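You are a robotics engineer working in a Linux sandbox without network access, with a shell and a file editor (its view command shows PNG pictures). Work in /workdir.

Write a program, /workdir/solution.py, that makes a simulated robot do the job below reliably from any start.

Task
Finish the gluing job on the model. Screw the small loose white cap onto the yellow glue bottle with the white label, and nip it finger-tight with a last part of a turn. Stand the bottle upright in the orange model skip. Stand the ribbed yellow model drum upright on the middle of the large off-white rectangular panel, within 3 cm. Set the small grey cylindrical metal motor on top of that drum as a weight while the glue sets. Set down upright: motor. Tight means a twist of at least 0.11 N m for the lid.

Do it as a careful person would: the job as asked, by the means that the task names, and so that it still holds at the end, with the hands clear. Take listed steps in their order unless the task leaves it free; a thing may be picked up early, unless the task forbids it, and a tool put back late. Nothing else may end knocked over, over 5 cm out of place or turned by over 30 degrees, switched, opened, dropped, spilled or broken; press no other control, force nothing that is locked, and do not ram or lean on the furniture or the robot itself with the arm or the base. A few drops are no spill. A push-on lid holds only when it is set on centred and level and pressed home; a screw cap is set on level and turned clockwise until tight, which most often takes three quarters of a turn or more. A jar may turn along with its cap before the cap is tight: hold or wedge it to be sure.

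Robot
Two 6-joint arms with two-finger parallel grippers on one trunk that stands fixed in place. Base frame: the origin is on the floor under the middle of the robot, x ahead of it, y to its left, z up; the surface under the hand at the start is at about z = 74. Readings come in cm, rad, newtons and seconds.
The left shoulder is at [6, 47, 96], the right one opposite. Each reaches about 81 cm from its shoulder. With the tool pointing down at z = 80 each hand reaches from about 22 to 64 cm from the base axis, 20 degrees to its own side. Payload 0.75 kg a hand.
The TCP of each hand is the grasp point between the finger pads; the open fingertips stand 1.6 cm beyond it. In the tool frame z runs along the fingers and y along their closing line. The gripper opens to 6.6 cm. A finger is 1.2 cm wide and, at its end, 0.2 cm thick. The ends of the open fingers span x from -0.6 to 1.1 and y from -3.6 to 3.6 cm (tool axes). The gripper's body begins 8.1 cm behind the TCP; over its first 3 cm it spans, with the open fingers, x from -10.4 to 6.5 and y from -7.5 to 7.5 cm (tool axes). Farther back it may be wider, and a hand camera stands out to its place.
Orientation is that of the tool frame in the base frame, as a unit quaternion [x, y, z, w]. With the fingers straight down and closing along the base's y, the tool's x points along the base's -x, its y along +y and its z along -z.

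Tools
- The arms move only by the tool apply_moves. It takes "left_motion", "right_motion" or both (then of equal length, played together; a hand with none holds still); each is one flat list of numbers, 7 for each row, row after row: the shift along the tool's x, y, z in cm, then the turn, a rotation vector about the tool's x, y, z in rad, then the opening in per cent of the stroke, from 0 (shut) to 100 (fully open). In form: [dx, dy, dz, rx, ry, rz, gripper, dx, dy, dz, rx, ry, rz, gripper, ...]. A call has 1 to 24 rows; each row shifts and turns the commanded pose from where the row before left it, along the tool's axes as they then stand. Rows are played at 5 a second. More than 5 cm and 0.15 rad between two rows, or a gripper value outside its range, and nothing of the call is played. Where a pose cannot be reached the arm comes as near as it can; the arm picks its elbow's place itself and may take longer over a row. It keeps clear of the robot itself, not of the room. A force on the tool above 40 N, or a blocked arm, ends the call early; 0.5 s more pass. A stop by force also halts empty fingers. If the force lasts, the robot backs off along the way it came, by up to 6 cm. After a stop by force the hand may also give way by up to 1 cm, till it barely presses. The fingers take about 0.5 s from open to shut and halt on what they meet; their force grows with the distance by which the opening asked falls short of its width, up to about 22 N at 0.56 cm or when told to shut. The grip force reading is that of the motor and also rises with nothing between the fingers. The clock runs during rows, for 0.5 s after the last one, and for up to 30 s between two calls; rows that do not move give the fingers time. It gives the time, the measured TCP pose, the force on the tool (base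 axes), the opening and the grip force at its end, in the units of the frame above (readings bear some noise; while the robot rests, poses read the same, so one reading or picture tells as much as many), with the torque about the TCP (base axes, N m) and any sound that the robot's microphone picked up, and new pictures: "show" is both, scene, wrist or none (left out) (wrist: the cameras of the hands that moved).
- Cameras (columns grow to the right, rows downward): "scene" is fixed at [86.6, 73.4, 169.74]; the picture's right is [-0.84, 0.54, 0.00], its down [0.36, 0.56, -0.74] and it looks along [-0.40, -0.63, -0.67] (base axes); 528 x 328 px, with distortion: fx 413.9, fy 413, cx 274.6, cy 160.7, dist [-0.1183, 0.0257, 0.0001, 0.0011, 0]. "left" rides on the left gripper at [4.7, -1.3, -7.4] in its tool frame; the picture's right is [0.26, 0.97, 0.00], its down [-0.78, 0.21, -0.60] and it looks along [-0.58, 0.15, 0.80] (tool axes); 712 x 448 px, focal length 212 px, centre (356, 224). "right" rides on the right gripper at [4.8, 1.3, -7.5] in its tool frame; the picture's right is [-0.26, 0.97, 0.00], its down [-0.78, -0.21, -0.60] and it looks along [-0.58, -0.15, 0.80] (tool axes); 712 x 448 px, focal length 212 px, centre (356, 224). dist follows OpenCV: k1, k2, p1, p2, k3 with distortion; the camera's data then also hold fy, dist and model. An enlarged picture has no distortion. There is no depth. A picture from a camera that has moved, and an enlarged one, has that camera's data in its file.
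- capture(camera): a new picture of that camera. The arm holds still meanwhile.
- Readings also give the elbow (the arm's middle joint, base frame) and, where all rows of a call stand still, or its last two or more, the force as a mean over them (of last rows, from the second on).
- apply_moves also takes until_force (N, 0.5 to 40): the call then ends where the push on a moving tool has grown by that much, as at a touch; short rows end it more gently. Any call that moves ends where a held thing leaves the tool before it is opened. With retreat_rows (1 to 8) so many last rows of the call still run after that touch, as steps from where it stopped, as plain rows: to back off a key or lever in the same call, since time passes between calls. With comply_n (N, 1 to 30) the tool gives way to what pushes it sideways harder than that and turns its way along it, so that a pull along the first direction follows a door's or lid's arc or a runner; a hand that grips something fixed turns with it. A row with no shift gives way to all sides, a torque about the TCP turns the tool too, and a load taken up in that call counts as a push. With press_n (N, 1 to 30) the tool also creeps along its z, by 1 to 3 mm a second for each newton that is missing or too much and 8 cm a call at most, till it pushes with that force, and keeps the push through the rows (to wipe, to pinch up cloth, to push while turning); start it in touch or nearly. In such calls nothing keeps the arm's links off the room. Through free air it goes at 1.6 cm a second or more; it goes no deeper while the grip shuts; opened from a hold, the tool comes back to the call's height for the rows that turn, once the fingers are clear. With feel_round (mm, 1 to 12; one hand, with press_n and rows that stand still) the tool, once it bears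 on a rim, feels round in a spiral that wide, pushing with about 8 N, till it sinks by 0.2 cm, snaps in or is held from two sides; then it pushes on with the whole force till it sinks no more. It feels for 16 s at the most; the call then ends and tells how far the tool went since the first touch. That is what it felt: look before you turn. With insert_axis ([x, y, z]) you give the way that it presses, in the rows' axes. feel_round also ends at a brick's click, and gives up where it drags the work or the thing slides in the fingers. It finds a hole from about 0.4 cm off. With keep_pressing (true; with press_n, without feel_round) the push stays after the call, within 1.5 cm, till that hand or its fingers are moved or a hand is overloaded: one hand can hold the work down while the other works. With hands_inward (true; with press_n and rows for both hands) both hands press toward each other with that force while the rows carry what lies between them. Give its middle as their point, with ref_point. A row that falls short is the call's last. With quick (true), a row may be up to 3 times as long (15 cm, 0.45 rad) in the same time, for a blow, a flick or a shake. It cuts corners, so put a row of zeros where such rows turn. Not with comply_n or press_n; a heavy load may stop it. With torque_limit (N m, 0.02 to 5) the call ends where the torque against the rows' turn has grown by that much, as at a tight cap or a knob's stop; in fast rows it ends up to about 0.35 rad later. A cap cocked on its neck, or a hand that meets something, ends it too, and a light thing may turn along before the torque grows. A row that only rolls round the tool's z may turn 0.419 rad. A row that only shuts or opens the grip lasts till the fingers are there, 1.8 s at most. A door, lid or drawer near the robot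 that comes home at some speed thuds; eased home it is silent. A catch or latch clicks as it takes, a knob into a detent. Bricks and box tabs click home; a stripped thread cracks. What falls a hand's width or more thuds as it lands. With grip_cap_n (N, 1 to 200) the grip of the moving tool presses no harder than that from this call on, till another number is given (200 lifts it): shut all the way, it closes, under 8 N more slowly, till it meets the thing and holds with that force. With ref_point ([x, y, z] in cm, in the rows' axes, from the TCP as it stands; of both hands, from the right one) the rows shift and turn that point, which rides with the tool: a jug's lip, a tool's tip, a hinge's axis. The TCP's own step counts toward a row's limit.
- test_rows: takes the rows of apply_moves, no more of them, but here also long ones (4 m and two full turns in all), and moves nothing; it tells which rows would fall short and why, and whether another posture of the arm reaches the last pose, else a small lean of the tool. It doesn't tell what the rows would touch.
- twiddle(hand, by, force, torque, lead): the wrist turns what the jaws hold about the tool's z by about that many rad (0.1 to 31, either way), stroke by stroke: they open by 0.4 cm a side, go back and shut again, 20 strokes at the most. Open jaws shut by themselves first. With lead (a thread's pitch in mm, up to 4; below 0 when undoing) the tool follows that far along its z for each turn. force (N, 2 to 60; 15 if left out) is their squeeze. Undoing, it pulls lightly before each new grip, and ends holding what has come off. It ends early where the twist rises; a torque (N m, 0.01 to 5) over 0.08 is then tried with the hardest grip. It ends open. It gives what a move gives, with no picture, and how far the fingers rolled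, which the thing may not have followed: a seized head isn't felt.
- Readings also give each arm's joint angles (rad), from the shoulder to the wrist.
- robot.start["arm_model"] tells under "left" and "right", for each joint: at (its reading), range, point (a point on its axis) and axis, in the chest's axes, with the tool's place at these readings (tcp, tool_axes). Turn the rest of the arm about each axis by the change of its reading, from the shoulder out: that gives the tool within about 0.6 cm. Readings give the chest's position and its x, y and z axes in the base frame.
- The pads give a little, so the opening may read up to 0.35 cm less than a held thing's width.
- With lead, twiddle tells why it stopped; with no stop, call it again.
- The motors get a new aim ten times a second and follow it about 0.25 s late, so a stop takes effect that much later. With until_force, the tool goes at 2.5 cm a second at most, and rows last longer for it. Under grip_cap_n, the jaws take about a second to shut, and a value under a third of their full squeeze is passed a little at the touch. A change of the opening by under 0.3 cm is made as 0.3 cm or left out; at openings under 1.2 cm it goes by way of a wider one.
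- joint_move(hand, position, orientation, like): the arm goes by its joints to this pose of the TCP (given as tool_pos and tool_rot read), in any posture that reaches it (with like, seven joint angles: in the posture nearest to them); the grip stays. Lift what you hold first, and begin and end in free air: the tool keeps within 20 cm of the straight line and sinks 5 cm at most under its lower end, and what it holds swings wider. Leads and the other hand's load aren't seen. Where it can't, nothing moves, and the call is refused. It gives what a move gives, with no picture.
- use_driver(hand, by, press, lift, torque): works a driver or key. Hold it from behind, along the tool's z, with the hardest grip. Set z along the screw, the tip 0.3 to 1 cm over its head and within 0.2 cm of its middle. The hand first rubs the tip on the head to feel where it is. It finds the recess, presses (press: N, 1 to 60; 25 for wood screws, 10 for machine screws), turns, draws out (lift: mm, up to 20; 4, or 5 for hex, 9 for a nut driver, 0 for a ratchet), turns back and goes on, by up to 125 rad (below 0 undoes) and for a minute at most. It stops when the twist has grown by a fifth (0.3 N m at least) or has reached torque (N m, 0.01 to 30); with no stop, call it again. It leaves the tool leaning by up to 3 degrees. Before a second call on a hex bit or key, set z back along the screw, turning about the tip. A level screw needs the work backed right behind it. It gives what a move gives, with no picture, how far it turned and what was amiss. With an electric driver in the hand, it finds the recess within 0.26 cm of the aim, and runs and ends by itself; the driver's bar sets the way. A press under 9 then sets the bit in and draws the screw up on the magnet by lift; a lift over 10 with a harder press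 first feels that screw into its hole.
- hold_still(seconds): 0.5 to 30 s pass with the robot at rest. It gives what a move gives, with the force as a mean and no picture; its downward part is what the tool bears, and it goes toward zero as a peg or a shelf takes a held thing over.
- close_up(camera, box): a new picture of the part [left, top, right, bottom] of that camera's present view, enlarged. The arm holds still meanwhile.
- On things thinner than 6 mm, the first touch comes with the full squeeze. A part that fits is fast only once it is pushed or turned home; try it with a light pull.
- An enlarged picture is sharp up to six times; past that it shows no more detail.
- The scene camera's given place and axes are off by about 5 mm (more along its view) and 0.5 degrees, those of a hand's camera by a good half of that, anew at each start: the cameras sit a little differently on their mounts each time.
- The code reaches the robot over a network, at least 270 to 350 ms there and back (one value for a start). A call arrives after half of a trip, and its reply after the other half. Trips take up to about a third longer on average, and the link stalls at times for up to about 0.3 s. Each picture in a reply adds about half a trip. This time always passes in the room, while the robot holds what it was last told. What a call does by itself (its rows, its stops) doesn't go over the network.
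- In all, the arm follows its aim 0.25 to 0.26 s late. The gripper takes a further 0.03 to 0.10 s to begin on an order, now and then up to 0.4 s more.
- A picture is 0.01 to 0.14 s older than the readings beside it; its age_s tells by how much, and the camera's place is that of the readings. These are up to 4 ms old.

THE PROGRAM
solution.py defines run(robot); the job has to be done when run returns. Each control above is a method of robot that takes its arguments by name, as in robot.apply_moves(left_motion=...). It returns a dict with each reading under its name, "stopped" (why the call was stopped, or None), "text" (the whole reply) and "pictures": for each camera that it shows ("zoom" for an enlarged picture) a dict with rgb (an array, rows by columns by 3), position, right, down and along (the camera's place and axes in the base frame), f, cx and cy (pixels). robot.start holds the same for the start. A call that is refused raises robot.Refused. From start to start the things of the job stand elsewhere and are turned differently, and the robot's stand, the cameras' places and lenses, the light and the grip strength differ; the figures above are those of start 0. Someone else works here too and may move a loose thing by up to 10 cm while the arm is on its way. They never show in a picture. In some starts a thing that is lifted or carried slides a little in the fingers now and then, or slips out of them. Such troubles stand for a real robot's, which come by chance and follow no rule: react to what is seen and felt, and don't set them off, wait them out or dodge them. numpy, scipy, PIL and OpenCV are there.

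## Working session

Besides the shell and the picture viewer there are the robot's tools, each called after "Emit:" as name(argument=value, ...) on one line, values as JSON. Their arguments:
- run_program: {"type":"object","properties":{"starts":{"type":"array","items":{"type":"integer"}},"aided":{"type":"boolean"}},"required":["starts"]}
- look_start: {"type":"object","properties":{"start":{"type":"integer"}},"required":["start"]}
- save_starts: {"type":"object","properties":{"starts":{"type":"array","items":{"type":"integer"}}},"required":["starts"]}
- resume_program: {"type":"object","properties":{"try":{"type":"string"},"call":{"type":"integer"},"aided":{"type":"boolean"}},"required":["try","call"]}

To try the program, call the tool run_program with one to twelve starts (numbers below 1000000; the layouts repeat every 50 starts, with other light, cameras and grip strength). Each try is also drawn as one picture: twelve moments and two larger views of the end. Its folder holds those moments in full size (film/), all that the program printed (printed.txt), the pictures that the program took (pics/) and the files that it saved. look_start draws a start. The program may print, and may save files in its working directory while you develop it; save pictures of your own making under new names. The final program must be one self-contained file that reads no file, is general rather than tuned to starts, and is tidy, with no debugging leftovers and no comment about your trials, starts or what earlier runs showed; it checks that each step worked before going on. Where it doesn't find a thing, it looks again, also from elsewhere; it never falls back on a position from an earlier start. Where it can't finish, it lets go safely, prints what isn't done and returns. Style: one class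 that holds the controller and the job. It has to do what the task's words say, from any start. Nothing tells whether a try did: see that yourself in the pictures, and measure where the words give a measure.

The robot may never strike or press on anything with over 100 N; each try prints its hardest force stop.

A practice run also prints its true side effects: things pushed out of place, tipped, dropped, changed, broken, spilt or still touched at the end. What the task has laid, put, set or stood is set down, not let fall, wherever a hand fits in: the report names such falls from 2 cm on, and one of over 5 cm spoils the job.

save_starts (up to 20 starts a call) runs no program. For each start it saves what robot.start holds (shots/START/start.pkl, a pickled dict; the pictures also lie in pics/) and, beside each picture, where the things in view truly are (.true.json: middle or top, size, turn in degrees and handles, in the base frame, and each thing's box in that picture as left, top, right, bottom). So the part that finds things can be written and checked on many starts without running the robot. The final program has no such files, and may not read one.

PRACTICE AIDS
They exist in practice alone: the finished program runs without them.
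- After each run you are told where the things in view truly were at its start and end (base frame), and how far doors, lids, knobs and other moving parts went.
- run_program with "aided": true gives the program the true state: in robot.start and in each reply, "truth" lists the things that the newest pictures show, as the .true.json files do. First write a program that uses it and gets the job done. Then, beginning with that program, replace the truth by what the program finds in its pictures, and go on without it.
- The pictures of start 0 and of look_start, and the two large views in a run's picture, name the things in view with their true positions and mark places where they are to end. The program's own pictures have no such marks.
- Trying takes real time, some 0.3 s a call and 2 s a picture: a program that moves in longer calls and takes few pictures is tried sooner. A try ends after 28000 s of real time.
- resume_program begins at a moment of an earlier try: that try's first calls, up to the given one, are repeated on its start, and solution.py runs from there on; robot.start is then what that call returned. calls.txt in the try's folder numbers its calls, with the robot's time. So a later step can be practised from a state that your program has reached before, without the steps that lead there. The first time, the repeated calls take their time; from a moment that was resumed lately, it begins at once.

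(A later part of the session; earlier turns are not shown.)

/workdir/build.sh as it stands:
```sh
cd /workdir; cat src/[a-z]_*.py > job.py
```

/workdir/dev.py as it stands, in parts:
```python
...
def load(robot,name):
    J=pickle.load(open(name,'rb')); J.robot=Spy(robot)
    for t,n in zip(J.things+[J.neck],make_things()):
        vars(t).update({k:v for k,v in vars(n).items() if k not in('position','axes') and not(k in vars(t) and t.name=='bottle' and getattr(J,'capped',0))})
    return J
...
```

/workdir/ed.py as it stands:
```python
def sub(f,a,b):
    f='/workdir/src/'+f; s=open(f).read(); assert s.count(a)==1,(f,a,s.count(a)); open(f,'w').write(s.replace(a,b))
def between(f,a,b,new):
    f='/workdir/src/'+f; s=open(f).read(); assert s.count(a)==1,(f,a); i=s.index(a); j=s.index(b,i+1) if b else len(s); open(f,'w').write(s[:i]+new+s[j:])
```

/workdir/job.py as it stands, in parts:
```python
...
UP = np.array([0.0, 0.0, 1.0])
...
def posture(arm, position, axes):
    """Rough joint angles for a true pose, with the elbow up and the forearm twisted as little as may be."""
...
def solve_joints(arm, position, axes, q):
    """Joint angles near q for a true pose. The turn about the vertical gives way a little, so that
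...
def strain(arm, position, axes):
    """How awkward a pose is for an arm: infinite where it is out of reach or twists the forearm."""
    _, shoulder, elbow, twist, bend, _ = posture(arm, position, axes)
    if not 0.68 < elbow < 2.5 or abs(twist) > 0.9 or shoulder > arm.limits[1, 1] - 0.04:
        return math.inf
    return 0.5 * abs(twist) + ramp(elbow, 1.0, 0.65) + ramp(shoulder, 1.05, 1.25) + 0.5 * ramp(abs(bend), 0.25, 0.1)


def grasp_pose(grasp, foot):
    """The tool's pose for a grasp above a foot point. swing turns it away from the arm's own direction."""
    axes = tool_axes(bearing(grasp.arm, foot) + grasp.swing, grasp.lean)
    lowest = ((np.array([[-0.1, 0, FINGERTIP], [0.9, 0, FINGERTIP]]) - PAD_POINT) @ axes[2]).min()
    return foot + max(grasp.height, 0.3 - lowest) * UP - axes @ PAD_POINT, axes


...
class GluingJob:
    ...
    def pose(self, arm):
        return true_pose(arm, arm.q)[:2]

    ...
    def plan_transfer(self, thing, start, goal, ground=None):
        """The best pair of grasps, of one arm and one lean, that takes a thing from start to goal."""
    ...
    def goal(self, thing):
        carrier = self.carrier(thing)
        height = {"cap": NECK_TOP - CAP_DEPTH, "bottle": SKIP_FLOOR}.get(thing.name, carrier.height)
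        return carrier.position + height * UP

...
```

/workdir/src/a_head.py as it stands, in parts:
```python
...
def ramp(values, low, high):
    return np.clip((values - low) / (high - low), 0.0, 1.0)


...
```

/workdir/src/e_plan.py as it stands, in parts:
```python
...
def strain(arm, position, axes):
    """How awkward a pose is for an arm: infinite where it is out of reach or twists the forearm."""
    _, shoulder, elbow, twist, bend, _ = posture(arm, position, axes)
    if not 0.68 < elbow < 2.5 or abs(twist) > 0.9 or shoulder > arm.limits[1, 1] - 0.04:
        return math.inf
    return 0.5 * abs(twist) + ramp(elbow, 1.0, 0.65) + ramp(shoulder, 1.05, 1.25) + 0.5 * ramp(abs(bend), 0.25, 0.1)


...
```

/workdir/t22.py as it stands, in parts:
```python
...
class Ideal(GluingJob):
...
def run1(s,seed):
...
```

```bash
cd /workdir && grep -n -B25 -A25 '!!' runs/047_start67/log.txt | cut -c1-220 | head -120; grep -n '^ *18[3-8]' runs/047_start67/calls.txt | cut -c1-400; ls runs/047_start67 | head -50
```

```text
103-      truth 166 glue bottle [39.9, -6.3, 80.6] > [49.9, -11.5, 80.2] tilt 1
104-      truth 166 lid [39.9, -6.3, 85.1] > [50.0, -11.5, 84.7] tilt 1
105-  look 26 call 167 right [ 50.26 -11.44  81.44] shift [ 0.03 -0.01  0.03] 0.0deg
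106-    load bottle [1.06 0.   5.95] d [ 0.   -0.    0.02] tilt [-0.2   0.56] z 75.39 true [75.3, 85.2] 1 score 0.97 w 3.89 all [0.97, 0.97]
107-      truth 168 glue bottle [49.9, -11.5, 80.3] > [58.4, -18.3, 86.1] tilt 1
108-      truth 168 lid [50.0, -11.5, 84.7] > [58.4, -18.3, 90.6] tilt 1
109-  look 27 call 169 right [ 58.78 -18.26  87.28] shift [ 0.04 -0.01 -0.03] 0.0deg
110-    load bottle [ 1.06 -0.    5.94] d [ 0.   -0.   -0.01] tilt [0.25 0.49] z 81.24 true [81.2, 91.0] 1 score 0.94 w 3.89 all [0.93, 0.94]
111-      truth 170 glue bottle [58.4, -18.3, 86.1] > [63.2, -24.4, 85.9] tilt 0
112-      truth 170 lid [58.5, -18.3, 90.6] > [63.2, -24.4, 90.4] tilt 0
113-  look 28 call 171 right [ 63.57 -24.31  87.08] shift [-0.    0.    0.03] 0.0deg
114-    load bottle [ 1.05 -0.01  5.94] d [-0.01 -0.01 -0.  ] tilt [ 0.31 -0.26] z 81.05 true [81.0, 90.8] 0 score 0.93 w 3.89 all [0.94, 0.93]
115-    seen skip [ 63.07 -24.4   74.  ] d [-0.41  0.03] true [63.0, -24.5, 76.3]
116-== set_down   call 171 t 321.9
117-      truth 174 glue bottle [62.6, -24.4, 85.9] > [62.8, -24.4, 80.2] tilt 0
118-      truth 174 lid [62.6, -24.4, 90.3] > [62.8, -24.4, 84.6] tilt 0
119-  look 29 call 175 right [ 63.11 -24.34  81.28] shift [-0.05 -0.04 -0.06] 0.1deg
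120-    load bottle [ 1.05 -0.01  5.94] d [0. 0. 0.] tilt [-0.05 -0.01] z 75.25 true [75.2, 85.0] 0 score 0.08 w 3.89 all [0.31, 0.29, 0.24, 0.19, 0.12, 0.08]
121-  look 30 call 182 right [ 63.41 -24.33  89.44] shift [0.03 0.04 0.04] 0.0deg
122-    seen bottle [ 63.29 -24.39  74.4 ] d [0.07 0.01] true [62.9, -24.4, 79.3]
123-saved J182.pkl at call 182
124-== deliver drum call 182 t 336.4
125-== transfer drum   panel call 182 t 336.4
126-   drum r l42 c2.3 [ 42. -19.]>[42. 14.]
127-== pick_up drum  call 182 t 336.4
128:!! pick_up @187: the right arm stopped: out of reach
129-Traceback (most recent call last):
130-  File "/workdir/dev.py", line 100, in g
131-    try: r=f(self,*a,**k)
132-           ~^^^^^^^^^^^^^
133-  File "/workdir/job.py", line 1158, in pick_up
134-    self.reach_for(thing, grasp)
135-    ~~~~~~~~~~~~~~^^^^^^^^^^^^^^
136-  File "/workdir/job.py", line 1148, in reach_for
137-    self.travel(arm, position + hover, axes)
138-    ~~~~~~~~~~~^^^^^^^^^^^^^^^^^^^^^^^^^^^^^
139-  File "/workdir/job.py", line 924, in travel
140-    self.move(arm, (position, axes))
141-    ~~~~~~~~~^^^^^^^^^^^^^^^^^^^^^^^
142-  File "/workdir/job.py", line 866, in move
143-    self.follow(arm, path, touch)
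144-    ~~~~~~~~~~~^^^^^^^^^^^^^^^^^^
145-  File "/workdir/job.py", line 833, in follow
146-    raise Setback(f"the {arm.name} arm stopped: {stopped}")
147-job.Setback: the right arm stopped: out of reach
148-Setback: the right arm stopped: out of reach
149-saved J187.pkl at call 187
150-== take_stock  call 187 t 347.1
151-  look 31 call 192 left [ 27.16   8.97 100.85] shift [-0.03  0.03 -0.08] 0.2deg
152-  look 32 call 194 left [ 35.86  23.96 102.05] shift [-0.02  0.02  0.08] 0.1deg
153-  look 33 call 196 left [ 43.93  10.91 101.7 ] shift [ 0.   -0.06 -0.02] 0.1deg
154-  look 34 call 199 right [ 27.06  -8.95 100.51] shift [-0.02  0.01 -0.03] 0.1deg
155-  look 35 call 201 right [ 35.9  -23.95 102.58] shift [0.01 0.02 0.04] 0.2deg
156-  look 36 call 203 right [ 43.78 -11.1  100.98] shift [-0.   -0.01 -0.09] 0.1deg
157-saved J210.pkl at call 210
158-== deliver drum call 210 t 383.1
159-== transfer drum   panel call 210 t 383.1
160-   drum r l42 c2.3 [ 42. -19.]>[42. 14.]
161-== pick_up drum  call 210 t 383.1
162-      truth 214 yellow model drum [41.8, -19.2, 77.1] > [39.2, -20.6, 77.1] tilt 0
163-      truth 215 yellow model drum [39.2, -20.6, 77.1] > [35.2, -22.9, 77.1] tilt 0
164-  look 37 call 215 right [ 41.88 -19.38  84.18] shift [ 0.2  -0.06  0.12] 0.6deg
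165:!! pick_up @215: the drum is not where it was
166-Traceback (most recent call last):
167-  File "/workdir/dev.py", line 100, in g
168-    try: r=f(self,*a,**k)
169-           ~^^^^^^^^^^^^^
170-  File "/workdir/job.py", line 1158, in pick_up
171-    self.reach_for(thing, grasp)
172-    ~~~~~~~~~~~~~~^^^^^^^^^^^^^^
173-  File "/workdir/job.py", line 1149, in reach_for
174-    self.watch(arm, thing)
175-    ~~~~~~~~~~^^^^^^^^^^^^
176-  File "/workdir/dev.py", line 66, in watch
177-    try: m=w0(self,arm,*needed)
178-           ~~^^^^^^^^^^^^^^^^^^
179-  File "/workdir/job.py", line 1100, in watch
180-    raise Setback(f"the {thing.name} is not where it was")
181-job.Setback: the drum is not where it was
182-Setback: the drum is not where it was
183-saved J215.pkl at call 215
184-== take_stock  call 215 t 397.3
185-      truth 216 yellow model drum [35.2, -22.9, 77.1] > [34.2, -23.4, 77.1] tilt 0
186-  look 38 call 221 left [ 27.04   9.08 100.69] shift [ 0.01  0.06 -0.08] 0.1deg
187-  look 39 call 223 left [ 35.85  23.77 102.36] shift [-0.02 -0.03  0.09] 0.1deg
188-  look 40 call 225 left [ 44.38  11.32 101.23] shift [ 0.04 -0.03 -0.05] 0.1deg
189-  look 41 call 228 right [ 26.86  -8.95 101.38] shift [-0.14 -0.09  0.  ] 0.4deg
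190-  look 42 call 230 right [ 36.03 -24.16 101.76] shift [ 0.1  -0.14 -0.07] 0.1deg
183:183 338.9 s apply_moves
184:184 343.1 s apply_moves
185:185 344.2 s joint_move
186:186 345.3 s apply_moves
187:187 347.1 s apply_moves
188:188 348.2 s apply_moves
J022.pkl
J042.pkl
J069.pkl
J156.pkl
J182.pkl
J187.pkl
J210.pkl
J215.pkl
J239.pkl
J262.pkl
J289.pkl
J313.pkl
calls.txt
film
film.png
last187.pkl
last215.pkl
log.txt
pics
printed.txt
solution.py
```

```bash
cd /workdir && cat > t27.py <<'E'
from dev import *
J=pickle.load(open('runs/047_start67/J187.pkl','rb'))
a=J.right
print('q',a.q,'play',a.play, J.pose(a)[0], J.pose(a)[1][:,2])
print(J.reading['text'][:1500])
print(a.limits)
g=J.plan_transfer(J.drum,J.drum.position,J.goal(J.drum))
print(g)
p,ax=grasp_pose(g.take,J.drum.position)
for h in (20,15,10,7,5,3,1,0):
    q=solve_joints(a,p+h*UP,ax,posture(a,p+h*UP,ax)); print(h,q,strain(a,p+h*UP,ax))
E
python3 t27.py 2>&1 | cut -c1-600 | grep -v '^ *\(rest\|limits\|axes\|points\|\[\)' | head -70
```

```text
q [ 0.65  0.13  2.23  0.13  0.01 -0.15] play [0.   0.01 0.01 0.   0.   0.  ] [ 42.02 -19.77  88.35] [ 0.51  0.41 -0.75]
time_s: 347.1
left_tool_pos: [23.32, 40.12, 100.49]
left_tool_rot: [0.213, 0.977, -0.016, 0.018]
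left_contact_force: [2.4, -0.5, 0.0]
left_wrist_torque: [-0.05, 0.0, -0.03]
left_grip_width: 6.58
left_grip_force: 0.0
left_joint angles: [0.351, -0.595, 0.0, 2.292, 0.026, 1.407, -0.082]
left_elbow: [-5.21, 51.1, 124.2]
right_tool_pos: [41.61, -19.77, 89.33]
right_tool_rot: [-0.307, 0.874, 0.117, 0.357]
right_contact_force: [4.0, -0.1, 6.9]
right_wrist_torque: [-0.13, 0.31, 0.01]
right_grip_width: 6.41
right_grip_force: 0.1
right_joint angles: [0.653, 0.131, 0.0, 2.231, 0.126, 0.012, -0.148]
right_elbow: [13.79, -41.0, 125.0]
right hand out of reach, approached as far as the arm can: row 4 (row 4: the arm can't take that pose from this posture; short by 2.4 cm and 0.0 rad)
right joints allow a turn about the tool's z of: [6.109, -6.109]
chest position: [0.01, -0.0, 95.99]
chest axes: [[1.0, 0.0, 0.0], [0.0, 1.0, 0.0], [0.0, 0.0, 1.0]]
namespace(cost=np.float64(2.326904961616365), take=namespace(arm=namespace(name='right', side=-1, rest=array([0.86, 0.03, 1.39, 0.  , 1.73, 0.86]), limits=array([[-3.01,  3.01],
20 [ 0.67 -0.09  2.08 -0.02  0.36  0.01] 0.009800456985190088
15 [ 0.67 -0.    2.17 -0.04  0.18  0.03] 0.028650810515887422
10 [ 0.67  0.11  2.24 -0.04  0.01  0.02] 0.5438159758969774
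7 [ 0.66  0.19  2.26  0.04 -0.1  -0.06] 0.5630569503651135
5 [ 0.67  0.25  2.27  0.07 -0.17 -0.09] 0.5070802055075557
3 [ 0.67  0.32  2.28  0.08 -0.24 -0.09] 0.2711844839667454
1 [ 0.67  0.38  2.28  0.07 -0.3  -0.08] 0.04801247220523886
0 [ 0.67  0.42  2.28  0.07 -0.34 -0.08] 0.014407218680558668
```

```bash
cd /workdir && grep -h -E '^   (bottle|drum|motor|cap) [lr] l' runs/0[3-4]*/log.txt | awk '{print $3}' | sort | uniq -c; grep -E '^   (bottle|drum|motor|cap) [lr] l(35|42|28|27|34|41)' runs/0[3-4]*/log.txt; cat t22.py
```

```text
    122 l0
    100 l10
     72 l20
     42 l28
     22 l35
     14 l42
runs/030_start10/log.txt:   motor r l28 c2.3 [ 42. -14.]>[41. 10.]
runs/030_start12/log.txt:   cap r l28 c1.5 [50.  2.]>[ 48. -12.]
runs/030_start13/log.txt:   cap r l42 c5.5 [54.  1.]>[ 36. -20.]
runs/030_start6/log.txt:   cap r l28 c1.8 [49.  2.]>[ 30. -20.]
runs/030_start6/log.txt:   motor l l28 c2.0 [ 40. -10.]>[35. 16.]
runs/032_start15/log.txt:   bottle r l28 c1.5 [36.  2.]>[ 63. -15.]
runs/032_start15/log.txt:   drum l l28 c2.1 [55.  1.]>[49. 30.]
runs/032_start15/log.txt:   motor l l28 c1.6 [44. -7.]>[49. 30.]
runs/032_start16/log.txt:   cap r l42 c2.7 [ 72. -24.]>[ 40. -22.]
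runs/032_start17/log.txt:   drum r l42 c2.3 [ 42. -19.]>[42. 14.]
runs/032_start17/log.txt:   motor l l28 c1.6 [ 34. -14.]>[42. 14.]
runs/032_start18/log.txt:   cap l l35 c2.1 [49.  2.]>[ 32. -14.]
runs/032_start18/log.txt:   motor r l35 c2.5 [49. -6.]>[32. 18.]
runs/032_start18/log.txt:   motor l l28 c1.5 [49.  0.]>[32. 18.]
runs/032_start8/log.txt:   bottle r l35 c2.1 [38. 14.]>[ 63. -14.]
runs/033_start15/log.txt:   bottle r l28 c1.5 [36.  2.]>[ 63. -15.]
runs/033_start15/log.txt:   motor l l28 c1.6 [44. -7.]>[49. 30.]
runs/033_start16/log.txt:   drum l l35 c2.1 [ 34. -14.]>[38. 27.]
runs/033_start22/log.txt:   drum l l28 c2.2 [ 30. -15.]>[41. 22.]
runs/033_start23/log.txt:   bottle r l28 c1.5 [40.  3.]>[ 63. -15.]
runs/033_start25/log.txt:   bottle l l28 c1.9 [48. -5.]>[36. 14.]
runs/033_start25/log.txt:   cap l l35 c1.9 [54.  1.]>[36. 26.]
runs/033_start25/log.txt:   bottle r l35 c2.0 [36. 14.]>[ 64. -20.]
runs/033_start25/log.txt:   drum l l28 c1.7 [ 40. -11.]>[46. 17.]
runs/036_start26/log.txt:   cap r l28 c1.8 [54. -3.]>[ 48. -18.]
runs/036_start27/log.txt:   cap r l42 c2.2 [54.  1.]>[ 38. -16.]
runs/036_start27/log.txt:   motor l l35 c2.0 [ 42. -11.]>[45. 12.]
runs/036_start28/log.txt:   cap l l28 c2.1 [50.  2.]>[ 32. -12.]
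runs/036_start28/log.txt:   motor l l28 c1.6 [47. -4.]>[44. 20.]
runs/036_start29/log.txt:   drum l l28 c1.8 [ 32. -14.]>[36. 15.]
runs/036_start30/log.txt:   cap l l35 c2.1 [54.  2.]>[36. 16.]
runs/036_start30/log.txt:   drum l l35 c2.4 [ 42. -10.]>[49. 16.]
runs/036_start31/log.txt:   bottle r l35 c2.4 [28. 18.]>[ 53. -14.]
runs/036_start32/log.txt:   drum r l35 c2.8 [ 32. -22.]>[33. 16.]
runs/037_start34/log.txt:   bottle r l28 c1.5 [40.  4.]>[ 63. -15.]
runs/037_start35/log.txt:   cap r l35 c2.4 [54.  2.]>[ 36. -14.]
runs/037_start35/log.txt:   drum r l35 c2.1 [ 52. -14.]>[37. 13.]
runs/037_start35/log.txt:   motor l l28 c1.8 [ 37. -12.]>[37. 13.]
runs/037_start36/log.txt:   motor l l28 c2.1 [ 24. -10.]>[34. 15.]
runs/037_start38/log.txt:   cap r l28 c2.0 [49.  3.]>[ 44. -14.]
runs/037_start39/log.txt:   cap r l28 c4.6 [48.  2.]>[ 34. -16.]
runs/037_start50/log.txt:   drum l l42 c2.5 [50. -6.]>[42. 16.]
runs/037_start51/log.txt:   cap r l28 c4.0 [49.  1.]>[ 46. -18.]
runs/037_start51/log.txt:   drum l l28 c2.4 [ 29. -16.]>[39. 16.]
runs/037_start51/log.txt:   motor l l35 c2.4 [47. -8.]>[39. 15.]
runs/037_start53/log.txt:   cap r l28 c1.9 [48.  2.]>[ 36. -28.]
runs/040_start37/log.txt:   cap r l35 c6.1 [44.  7.]>[ 32. -12.]
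runs/040_start50/log.txt:   drum l l42 c2.5 [50. -6.]>[42. 16.]
runs/040_start54/log.txt:   cap r l35 c4.3 [49.  6.]>[ 44. -18.]
runs/040_start54/log.txt:   drum r l42 c2.2 [ 34. -15.]>[36. 13.]
runs/040_start56/log.txt:   motor l l28 c2.2 [ 40. -11.]>[35. 16.]
runs/040_start57/log.txt:   drum l l28 c2.0 [ 33. -13.]>[35. 15.]
runs/040_start58/log.txt:   bottle r l35 c2.2 [38. 14.]>[ 63. -14.]
runs/040_start59/log.txt:   cap r l42 c2.2 [49.  7.]>[ 44. -22.]
runs/043_start1/log.txt:   drum l l28 c2.2 [ 29. -15.]>[39. 17.]
runs/043_start1/log.txt:   motor l l35 c2.2 [46. -7.]>[39. 17.]
runs/046_start10/log.txt:   drum r l42 c2.2 [ 40. -22.]>[41. 11.]
runs/046_start10/log.txt:   motor r l28 c2.4 [ 42. -13.]>[42. 11.]
runs/046_start12/log.txt:   drum l l28 c1.8 [ 30. -15.]>[36. 12.]
runs/046_start5/log.txt:   cap r l42 c3.6 [49. -3.]>[ 44. -28.]
runs/046_start8/log.txt:   bottle r l28 c1.7 [36. 10.]>[ 63. -14.]
runs/046_start8/log.txt:   motor l l35 c2.0 [ 42. -10.]>[49. 21.]
runs/047_start60/log.txt:   motor r l28 c2.3 [ 42. -13.]>[41. 11.]
runs/047_start61/log.txt:   cap l l28 c2.8 [49.  2.]>[ 32. -12.]
runs/047_start61/log.txt:   motor r l35 c2.1 [49. -9.]>[36. 14.]
runs/047_start63/log.txt:   cap r l42 c4.6 [54.  2.]>[ 36. -18.]
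runs/047_start64/log.txt:   drum r l42 c2.9 [ 42. -32.]>[48. 11.]
runs/047_start65/log.txt:   bottle r l28 c1.5 [38.  2.]>[ 63. -15.]
runs/047_start65/log.txt:   drum l l28 c2.1 [55.  1.]>[48. 30.]
runs/047_start65/log.txt:   motor l l28 c1.6 [44. -7.]>[48. 30.]
runs/047_start66/log.txt:   bottle r l28 c1.5 [34. 12.]>[ 51. -10.]
runs/047_start66/log.txt:   drum l l35 c2.2 [ 34. -14.]>[38. 27.]
runs/047_start67/log.txt:   cap r l28 c2.3 [54. -3.]>[ 50. -12.]
runs/047_start67/log.txt:   drum r l42 c2.3 [ 42. -19.]>[42. 14.]
runs/047_start67/log.txt:   drum r l42 c2.3 [ 42. -19.]>[42. 14.]
runs/047_start67/log.txt:   motor l l28 c1.6 [ 34. -13.]>[42. 14.]
runs/047_start68/log.txt:   cap l l28 c1.8 [49.  3.]>[ 32. -12.]
runs/047_start68/log.txt:   motor r l35 c2.4 [49. -6.]>[32. 18.]
"""offline planning of the whole job with ideal execution, one thing moved at random"""
from dataset import *
class Ideal(GluingJob):
    def transfer(s,thing,plan,goal,*n):
        s.log.append('%s %s l%d c%.1f'%(thing.name[0],plan.take.arm.name[0],np.degrees(plan.take.lean),plan.cost)); thing.position=goal().copy()
    def make_room(s,*a): s.log.append('ROOM'); return GluingJob.make_room(s,*a)
    def park(s,a): pass
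    def hold_bottle(s,g):
        s.log.append('HOLD %s %s sw%d c%.1f'%(g.arm.name[0],s.bottle.position[:2].round(),np.degrees(g.swing),g.cost))
        s.capped,s.things=True,s.things[:-1]; s.bottle.height=10.1; raise StopIteration
def run1(s,seed):
    J,views,T=get(s); J.__class__=Ideal; J.log=[]; J.capped=False
    for t in J.things:
        x=T[NAMES[t.name]]; t.position=on_bench(x['centre']); t.axes=turn([0,0,np.radians(x['yaw'])*(not t.round)])
    if seed:
        rng=np.random.default_rng(seed*1000+int(s)); t=J.things[rng.integers(6)]; home=t.position
        h=height_maps([b for o in J.things if o is not t for b in bodies_of(o)])[0]
        for i in range(200):
            a=rng.uniform(0,6.3); t.position=home+rng.uniform(5,10)*np.array([np.cos(a),np.sin(a),0])
            pts=np.vstack(bodies_of(t)); pts=np.vstack([pts,(pts+t.position)/2,(pts+pts[::-1])/2,(pts+np.roll(pts,1,0))/2,(pts+np.roll(pts,2,0))/2])
            if (h[cells_of(pts)]<=BENCH_Z).all() and norm(J.spots-t.position).min()<4+3*(not t.round) or i==199: break
        if i==199: t.position=home
        J.log.append('[%s>%s]'%(t.name,t.position[:2].round()))
    t0=time.time()
    for i in range(14):
        if not J.open_steps(): break
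        try: J.open_steps()[0][1]()
        except StopIteration: pass
        except Setback as e: J.log.append('FAIL %s'%e); break
    else: J.log.append('FAIL loop')
    print(s,seed,'%.0fs'%(time.time()-t0),' | '.join(J.log),flush=True)
if __name__=='__main__':
    for seed in eval(sys.argv[2]):
        for s in eval(sys.argv[1]):
            try: run1(str(s),seed)
            except (KeyError,FileNotFoundError) as e: print(s,'missing',e)
```

```bash
cd /workdir && cat > t28.py <<'E'
from t22 import *
def bends(plan,thing,goal):
    out=[]
    for g,f in((plan.take,thing.position),(plan.leave,goal)):
        p,a=grasp_pose(g,f); out.append(posture(g.arm,p,a)[4])
    return out
def transfer(s,thing,plan,goal,*n):
    b=bends(plan,thing,goal())
    s.log.append('%s %s l%d c%.1f%s'%(thing.name[0],plan.take.arm.name[0],np.degrees(plan.take.lean),plan.cost,' B%.2f,%.2f'%tuple(b) if min(b)<0.15 else '')); thing.position=goal().copy()
Ideal.transfer=transfer
for seed in eval(sys.argv[2]):
    for s in eval(sys.argv[1]):
        try: run1(str(s),seed)
        except (KeyError,FileNotFoundError) as e: print(s,'missing',e)
E
(python3 t28.py 'range(0,20)' '[0]' > a.txt & python3 t28.py 'range(20,40)' '[0]' > b.txt; wait); cat a.txt b.txt
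```

```text
0 0 13s b r l0 c0.0 | c l l20 c1.0 | HOLD r [30. -4.] sw14 c0.3 | b r l10 c0.5 | d l l42 c2.5 B0.39,-0.17 | m l l0 c0.0
1 0 14s b r l0 c0.1 | c l l35 c2.3 | HOLD l [30.  2.] sw-14 c0.3 | b r l10 c0.6 | d l l28 c2.1 | m l l35 c2.4
2 0 6s c r l20 c1.1 | HOLD l [ 42. -13.] sw0 c0.4 | b r l0 c0.0 | d l l10 c0.8 | m l l0 c0.4
3 0 17s b r l0 c0.0 | c r l28 c1.9 B0.63,-0.13 | HOLD l [ 36. -10.] sw0 c0.0 | b r l0 c0.0 | d r l0 c0.0 | d l l0 c0.0 | m l l0 c0.0
4 0 2s b r l0 c0.1 | c r l42 c2.2 B0.34,-0.48 | HOLD l [ 42. -14.] sw-14 c2.4 | b r l20 c1.0 | d l l28 c2.2 | m l l0 c0.0
5 0 9s b r l0 c0.0 | c r l20 c1.5 B0.77,0.12 | HOLD l [ 32. -20.] sw0 c2.1 | b r l0 c0.5 | d r l10 c0.6 | d l l0 c0.0 | m l l10 c0.5
6 0 14s b r l10 c0.5 | c r l20 c1.8 | HOLD l [36. -4.] sw0 c0.0 | b r l10 c0.5 | d l l20 c1.3 | m l l28 c2.1
7 0 3s c r l10 c1.5 | HOLD l [ 43. -12.] sw-14 c0.9 | b r l0 c0.1 | d l l28 c2.0 B0.72,0.14 | m l l0 c0.0
8 0 7s b l l20 c1.1 | c l l20 c1.5 B0.77,0.14 | HOLD r [38. 14.] sw0 c0.0 | b r l42 c2.2 | d r l20 c1.0 | d l l0 c0.1 | m l l10 c0.6
9 0 16s b l l10 c0.5 | c l l10 c0.5 | HOLD r [38.  2.] sw29 c1.1 | b r l20 c1.4 | d l l20 c1.6 | m l l0 c0.0
10 0 14s b r l10 c0.5 | c r l20 c1.1 | HOLD l [36. -4.] sw0 c0.0 | b r l0 c0.3 | d r l0 c0.0 | d l l0 c0.0 | m r l28 c2.4
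11 0 14s b r l0 c0.0 | c l l28 c2.4 | HOLD l [34.  0.] sw-14 c0.3 | b r l10 c0.5 | d l l20 c1.8 | m l l20 c1.0
12 0 6s b r l10 c0.6 | c r l28 c1.5 | HOLD l [34.  0.] sw-14 c0.3 | b r l10 c0.5 | d l l10 c1.1 | m l l20 c1.0
13 0 16s b r l20 c1.1 | c l l20 c2.6 | HOLD r [40.  4.] sw0 c0.0 | b r l20 c1.3 | d r l0 c0.2 | d l l0 c0.0 | m l l10 c0.5
14 0 14s b r l0 c0.0 | c r l20 c2.0 | HOLD l [ 36. -12.] sw0 c0.0 | b r l20 c1.1 | d r l42 c2.8 B-0.39,0.49 | m l l28 c1.5
15 0 15s b r l10 c0.9 | c l l20 c1.2 | HOLD r [38.  2.] sw0 c0.0 | b r l28 c1.6 | d l l28 c2.0 | m l l28 c1.5
16 0 12s b l l20 c1.1 | c l l10 c0.5 | HOLD r [34. 12.] sw0 c0.0 | b r l28 c1.5 | d l l35 c2.2 B0.55,-0.16 | m l l10 c0.7
17 0 15s b r l10 c0.5 | c r l20 c2.2 | HOLD l [40. -6.] sw0 c0.0 | b r l10 c0.9 | d r l42 c2.4 B-0.26,0.44 | m l l28 c1.5
18 0 23s b r l0 c0.1 | c l l28 c2.5 | HOLD l [40. -6.] sw0 c0.0 | b r l10 c0.5 | d r l0 c0.0 | d l l0 c0.0 | m r l35 c2.3
19 0 7s b l l10 c0.7 | c l l10 c1.2 | HOLD r [44. 16.] sw0 c0.4 | b l l0 c0.0 | b r l10 c0.5 | d l l10 c0.5 | m l l0 c0.0
20 0 6s b r l0 c0.0 | HOLD l [32.  2.] sw-14 c0.3 | b r l0 c0.0 | d r l20 c1.2 | m l l10 c0.5
21 0 17s b l l0 c0.0 | c l l10 c0.9 | HOLD r [44. 12.] sw0 c0.0 | b l l0 c0.0 | b r l0 c0.0 | d r l0 c0.0 | d l l0 c0.0 | m l l10 c1.1
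22 0 11s b r l20 c1.1 | c l l20 c1.0 | HOLD r [34.  8.] sw0 c0.4 | b r l20 c1.0 | d l l28 c2.2 B0.75,0.14 | m l l20 c1.0
23 0 10s c l l20 c1.4 | HOLD r [41.  3.] sw14 c0.7 | b r l28 c1.6 | d r l0 c0.0 | d l l10 c0.6 | m l l0 c0.0
24 0 22s b r l0 c0.0 | c r l20 c1.5 | HOLD l [30. -4.] sw-14 c0.3 | b r l0 c0.0 | d r l0 c0.0 | d l l0 c0.0 | m l l0 c1.7
25 0 6s ROOM | d r l0 c0.0 | b r l10 c1.1 | c r l42 c3.2 | HOLD l [ 36. -18.] sw0 c0.5 | b r l20 c1.7 | d r l20 c1.1 | d l l0 c0.0 | m l l0 c0.0
26 missing [Errno 2] No such file or directory: 'data/26.pkl'
27 missing [Errno 2] No such file or directory: 'data/27.pkl'
28 missing [Errno 2] No such file or directory: 'data/28.pkl'
29 missing [Errno 2] No such file or directory: 'data/29.pkl'
30 missing [Errno 2] No such file or directory: 'data/30.pkl'
31 missing [Errno 2] No such file or directory: 'data/31.pkl'
32 missing [Errno 2] No such file or directory: 'data/32.pkl'
33 missing [Errno 2] No such file or directory: 'data/33.pkl'
34 missing [Errno 2] No such file or directory: 'data/34.pkl'
35 missing [Errno 2] No such file or directory: 'data/35.pkl'
36 missing [Errno 2] No such file or directory: 'data/36.pkl'
37 missing [Errno 2] No such file or directory: 'data/37.pkl'
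38 missing [Errno 2] No such file or directory: 'data/38.pkl'
39 missing [Errno 2] No such file or directory: 'data/39.pkl'
```

```bash
cd /workdir && python3 - <<'E'
from ed import *
sub('src/e_plan.py','''    """How awkward a pose is for an arm: infinite where it is out of reach or twists the forearm."""''','''    """How awkward a pose is for an arm: infinite where it is out of reach or twists the forearm. A straight
    wrist is shunned, and for a steep hand also one that would have to pass through straight on the way up."""''')
sub('src/e_plan.py','''    return 0.5 * abs(twist) + ramp(elbow, 1.0, 0.65) + ramp(shoulder, 1.05, 1.25) + 0.5 * ramp(abs(bend), 0.25, 0.1)''','''    leeway = bend if axes[2, 2] < -0.7 else abs(bend)
    return 0.5 * abs(twist) + ramp(elbow, 1.0, 0.65) + ramp(shoulder, 1.05, 1.25) + 3 * ramp(leeway, 0.2, 0.0)''')
E
sh build.sh; (python3 t28.py 'range(0,13)' '[0]' > a.txt & python3 t28.py 'range(13,26)' '[0]' > b.txt; wait); cat a.txt b.txt
```

```text
0 0 13s b r l0 c0.0 | c l l20 c1.0 | HOLD r [30. -4.] sw14 c0.3 | b r l10 c0.5 | d l l42 c2.5 B0.39,-0.17 | m l l0 c0.0
1 0 15s b r l0 c0.1 | c l l35 c2.3 | HOLD l [30.  2.] sw-14 c0.3 | b r l10 c0.6 | d l l28 c2.1 | m l l35 c2.4
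2 0 6s c r l20 c1.1 | HOLD l [ 42. -13.] sw0 c0.4 | b r l0 c0.0 | d l l10 c0.8 | m l l0 c0.4
3 0 19s b r l0 c0.0 | c r l28 c1.9 B0.63,-0.13 | HOLD l [ 36. -10.] sw0 c0.0 | b r l0 c0.0 | d r l0 c0.0 | d l l0 c0.0 | m l l0 c0.0
4 0 2s b r l0 c0.1 | c r l42 c2.2 B0.34,-0.48 | HOLD l [ 42. -14.] sw-14 c2.4 | b r l20 c1.0 | d l l28 c2.2 | m l l0 c0.0
5 0 10s b r l0 c0.0 | c r l20 c1.5 B0.77,0.12 | HOLD l [ 32. -20.] sw0 c2.1 | b r l0 c0.5 | d r l10 c0.6 | d l l0 c0.0 | m l l10 c0.5
6 0 16s b r l10 c0.5 | c r l20 c1.8 | HOLD l [36. -4.] sw0 c0.0 | b r l10 c0.5 | d l l20 c1.3 | m l l28 c2.1
7 0 4s c r l10 c1.5 | HOLD l [ 43. -12.] sw-14 c0.9 | b r l0 c0.1 | d l l28 c2.0 B0.72,0.14 | m l l0 c0.0
8 0 8s b l l20 c1.1 | c l l20 c1.5 B0.77,0.14 | HOLD r [38. 14.] sw0 c0.0 | b r l42 c2.2 | d r l20 c1.0 | d l l0 c0.1 | m l l10 c0.6
9 0 16s b l l10 c0.5 | c l l10 c0.5 | HOLD r [38.  2.] sw29 c1.1 | b r l20 c1.4 | d l l20 c1.6 | m l l0 c0.0
10 0 15s b r l10 c0.5 | c r l20 c1.1 | HOLD l [36. -4.] sw0 c0.0 | b r l0 c0.3 | d r l0 c0.0 | d l l0 c0.0 | m r l28 c2.4
11 0 15s b r l0 c0.0 | c l l28 c2.4 | HOLD l [34.  0.] sw-14 c0.3 | b r l10 c0.5 | d l l20 c1.8 | m l l20 c1.0
12 0 6s b r l10 c0.6 | c r l28 c1.5 | HOLD l [34.  0.] sw-14 c0.3 | b r l10 c0.5 | d l l10 c1.1 | m l l20 c1.0
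13 0 15s b r l20 c1.1 | c l l20 c2.6 | HOLD r [40.  4.] sw0 c0.0 | b r l20 c1.3 | d r l0 c0.2 | d l l0 c0.0 | m l l10 c0.5
14 0 14s b r l0 c0.0 | c r l20 c2.0 | HOLD l [ 36. -12.] sw0 c0.0 | b r l20 c1.1 | d r l42 c2.8 B-0.39,0.49 | m l l28 c1.5
15 0 17s b r l10 c0.9 | c l l20 c1.2 | HOLD r [38.  2.] sw0 c0.0 | b r l28 c1.6 | d l l28 c2.0 | m l l28 c1.5
16 0 14s b l l20 c1.1 | c l l10 c0.5 | HOLD r [34. 12.] sw0 c0.0 | b r l28 c1.5 | d l l35 c2.2 B0.55,-0.16 | m l l10 c0.7
17 0 13s b r l10 c0.5 | c r l20 c2.2 | HOLD l [40. -6.] sw0 c0.0 | b r l10 c0.9 | d r l42 c2.4 B-0.26,0.44 | m l l28 c1.5
18 0 25s b r l0 c0.1 | c l l28 c2.5 | HOLD l [40. -6.] sw0 c0.0 | b r l10 c0.5 | d r l0 c0.0 | d l l0 c0.0 | m r l35 c2.3
19 0 9s b l l10 c0.7 | c l l10 c1.2 | HOLD r [44. 16.] sw0 c0.4 | b l l0 c0.0 | b r l10 c0.5 | d l l10 c0.5 | m l l0 c0.0
20 0 4s b r l0 c0.0 | HOLD l [32.  2.] sw-14 c0.3 | b r l0 c0.0 | d r l20 c1.2 | m l l10 c0.5
21 0 18s b l l0 c0.0 | c l l10 c0.9 | HOLD r [44. 12.] sw0 c0.0 | b l l0 c0.0 | b r l0 c0.0 | d r l0 c0.0 | d l l0 c0.0 | m l l10 c1.1
22 0 12s b r l20 c1.1 | c l l20 c1.0 | HOLD r [34.  8.] sw0 c0.4 | b r l20 c1.0 | d l l28 c2.2 B0.75,0.14 | m l l20 c1.0
23 0 10s c l l20 c1.4 | HOLD r [41.  3.] sw14 c0.7 | b r l28 c1.6 | d r l0 c0.0 | d l l10 c0.6 | m l l0 c0.0
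24 0 17s b r l0 c0.0 | c r l20 c1.5 | HOLD l [30. -4.] sw-14 c0.3 | b r l0 c0.0 | d r l0 c0.0 | d l l0 c0.0 | m l l0 c1.7
25 0 5s ROOM | d r l0 c0.0 | b r l10 c1.1 | c r l42 c3.2 | HOLD l [ 36. -18.] sw0 c0.5 | b r l20 c1.7 | d r l20 c1.1 | d l l0 c0.0 | m l l0 c0.0Traceback (most recent call last):
  File "<stdin>", line 2, in <module>
  File "/workdir/ed.py", line 2, in sub
    f='/workdir/src/'+f; s=open(f).read(); assert s.count(a)==1,(f,a,s.count(a)); open(f,'w').write(s.replace(a,b))
                           ~~~~^^^
FileNotFoundError: [Errno 2] No such file or directory: '/workdir/src/src/e_plan.py'
```

```bash
cd /workdir && python3 - <<'E' && sh build.sh && (python3 t28.py 'range(0,13)' '[0]' > a.txt & python3 t28.py 'range(13,26)' '[0]' > b.txt; wait; cat a.txt b.txt)
from ed import *
sub('e_plan.py','''    """How awkward a pose is for an arm: infinite where it is out of reach or twists the forearm."""''','''    """How awkward a pose is for an arm: infinite where it is out of reach or twists the forearm. A straight
    wrist is shunned, and for a steep hand also one that would have to pass through straight on the way up."""''')
sub('e_plan.py','''    return 0.5 * abs(twist) + ramp(elbow, 1.0, 0.65) + ramp(shoulder, 1.05, 1.25) + 0.5 * ramp(abs(bend), 0.25, 0.1)''','''    leeway = bend if axes[2, 2] < -0.7 else abs(bend)
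    return 0.5 * abs(twist) + ramp(elbow, 1.0, 0.65) + ramp(shoulder, 1.05, 1.25) + 3 * ramp(leeway, 0.2, 0.0)''')
E
```

```text
0 0 12s b r l0 c0.0 | c l l20 c1.0 | HOLD r [30. -4.] sw14 c0.3 | b r l10 c0.5 | d l l42 c3.1 | m l l0 c0.0
1 0 13s b r l0 c0.1 | c l l35 c2.3 | HOLD l [30.  2.] sw-14 c0.3 | b r l10 c0.6 | d l l28 c2.0 | m l l35 c2.5
2 0 5s c r l20 c1.0 | HOLD l [ 42. -13.] sw0 c0.4 | b r l0 c0.0 | d l l10 c0.8 | m l l0 c0.4
3 0 15s b r l10 c0.5 | c l l20 c1.1 | HOLD r [36.  4.] sw0 c0.0 | b r l10 c0.5 | d r l0 c0.0 | d l l0 c0.0 | m l l0 c0.0
4 0 2s b r l0 c0.1 | c r l42 c3.2 | HOLD l [ 42. -14.] sw-14 c2.4 | b r l20 c1.0 | d l l28 c2.3 | m l l0 c0.0
5 0 8s b r l0 c0.0 | c r l20 c1.6 | HOLD l [ 32. -20.] sw0 c2.1 | b r l0 c0.5 | d r l10 c0.6 | d l l0 c0.0 | m l l10 c0.5
6 0 15s b r l10 c0.5 | c r l20 c1.7 | HOLD l [36. -4.] sw0 c0.0 | b r l10 c0.5 | d l l20 c1.3 | m l l28 c2.1
7 0 4s c r l10 c1.5 | HOLD l [ 43. -12.] sw-14 c0.9 | b r l0 c0.1 | d l l28 c2.2 | m l l0 c0.0
8 0 9s b l l20 c1.1 | c l l20 c1.6 | HOLD r [38. 14.] sw0 c0.0 | b r l42 c2.2 | d r l20 c1.0 | d l l0 c0.1 | m l l10 c0.6
9 0 18s b l l10 c0.5 | c l l10 c0.5 | HOLD r [38.  2.] sw29 c1.1 | b r l20 c1.4 | d l l20 c1.6 | m l l0 c0.0
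10 0 14s b r l10 c0.5 | c r l20 c1.1 | HOLD l [36. -4.] sw0 c0.0 | b r l0 c0.3 | d r l0 c0.0 | d l l0 c0.0 | m r l28 c2.4
11 0 17s b r l0 c0.0 | c l l28 c2.4 | HOLD l [34.  0.] sw-14 c0.3 | b r l10 c0.5 | d l l20 c1.8 | m l l20 c1.0
12 0 7s b r l10 c0.6 | c r l28 c1.5 | HOLD l [34.  0.] sw-14 c0.3 | b r l10 c0.5 | d l l10 c1.1 | m l l20 c1.0
13 0 15s b r l20 c1.1 | c l l20 c2.6 | HOLD r [40.  4.] sw0 c0.0 | b r l20 c1.3 | d r l0 c0.2 | d l l0 c0.0 | m l l10 c0.5
14 0 14s b r l0 c0.0 | c r l20 c2.0 | HOLD l [ 36. -12.] sw0 c0.0 | b r l20 c1.1 | d r l0 c0.5 | d l l0 c0.0 | m l l28 c1.5
15 0 13s b r l10 c0.9 | c l l20 c1.2 | HOLD r [38.  2.] sw0 c0.0 | b r l28 c1.6 | d l l28 c2.0 | m l l28 c1.5
16 0 13s b l l20 c1.1 | c l l10 c0.5 | HOLD r [34. 12.] sw0 c0.0 | b r l28 c1.5 | d r l0 c0.0 | d l l0 c0.0 | m l l10 c0.7
17 0 12s b r l10 c0.5 | c r l20 c2.2 | HOLD l [40. -6.] sw0 c0.0 | b r l10 c0.9 | d r l0 c0.0 | d l l0 c0.0 | m l l28 c1.5
18 0 25s b r l0 c0.1 | c l l28 c2.5 | HOLD l [40. -6.] sw0 c0.0 | b r l10 c0.5 | d r l0 c0.0 | d l l0 c0.0 | m r l35 c2.3
19 0 8s b l l10 c0.7 | c l l10 c1.2 | HOLD r [44. 16.] sw0 c0.4 | b l l0 c0.0 | b r l10 c0.5 | d l l10 c0.5 | m l l0 c0.0
20 0 7s b r l0 c0.0 | HOLD l [32.  2.] sw-14 c0.3 | b r l0 c0.0 | d r l20 c1.2 | m l l10 c0.5
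21 0 16s b l l0 c0.0 | c l l10 c0.9 | HOLD r [44. 12.] sw0 c0.0 | b l l0 c0.0 | b r l0 c0.0 | d r l0 c0.0 | d l l0 c0.0 | m l l10 c1.1
22 0 13s b r l20 c1.1 | c l l20 c1.0 | HOLD r [34.  8.] sw0 c0.4 | b r l20 c1.0 | d l l28 c2.4 | m l l20 c1.0
23 0 11s c l l20 c1.4 | HOLD r [41.  3.] sw14 c0.7 | b r l28 c1.6 | d r l0 c0.0 | d l l10 c0.6 | m l l0 c0.0
24 0 20s b r l0 c0.0 | c r l20 c1.5 | HOLD l [30. -4.] sw-14 c0.3 | b r l0 c0.0 | d r l0 c0.0 | d l l0 c0.0 | m l l0 c1.7
25 0 6s ROOM | d r l0 c0.0 | b r l10 c1.1 | c r l42 c3.2 | HOLD l [ 36. -18.] sw0 c0.5 | b r l20 c1.7 | d r l20 c1.1 | d l l0 c0.0 | m l l0 c0.0
```

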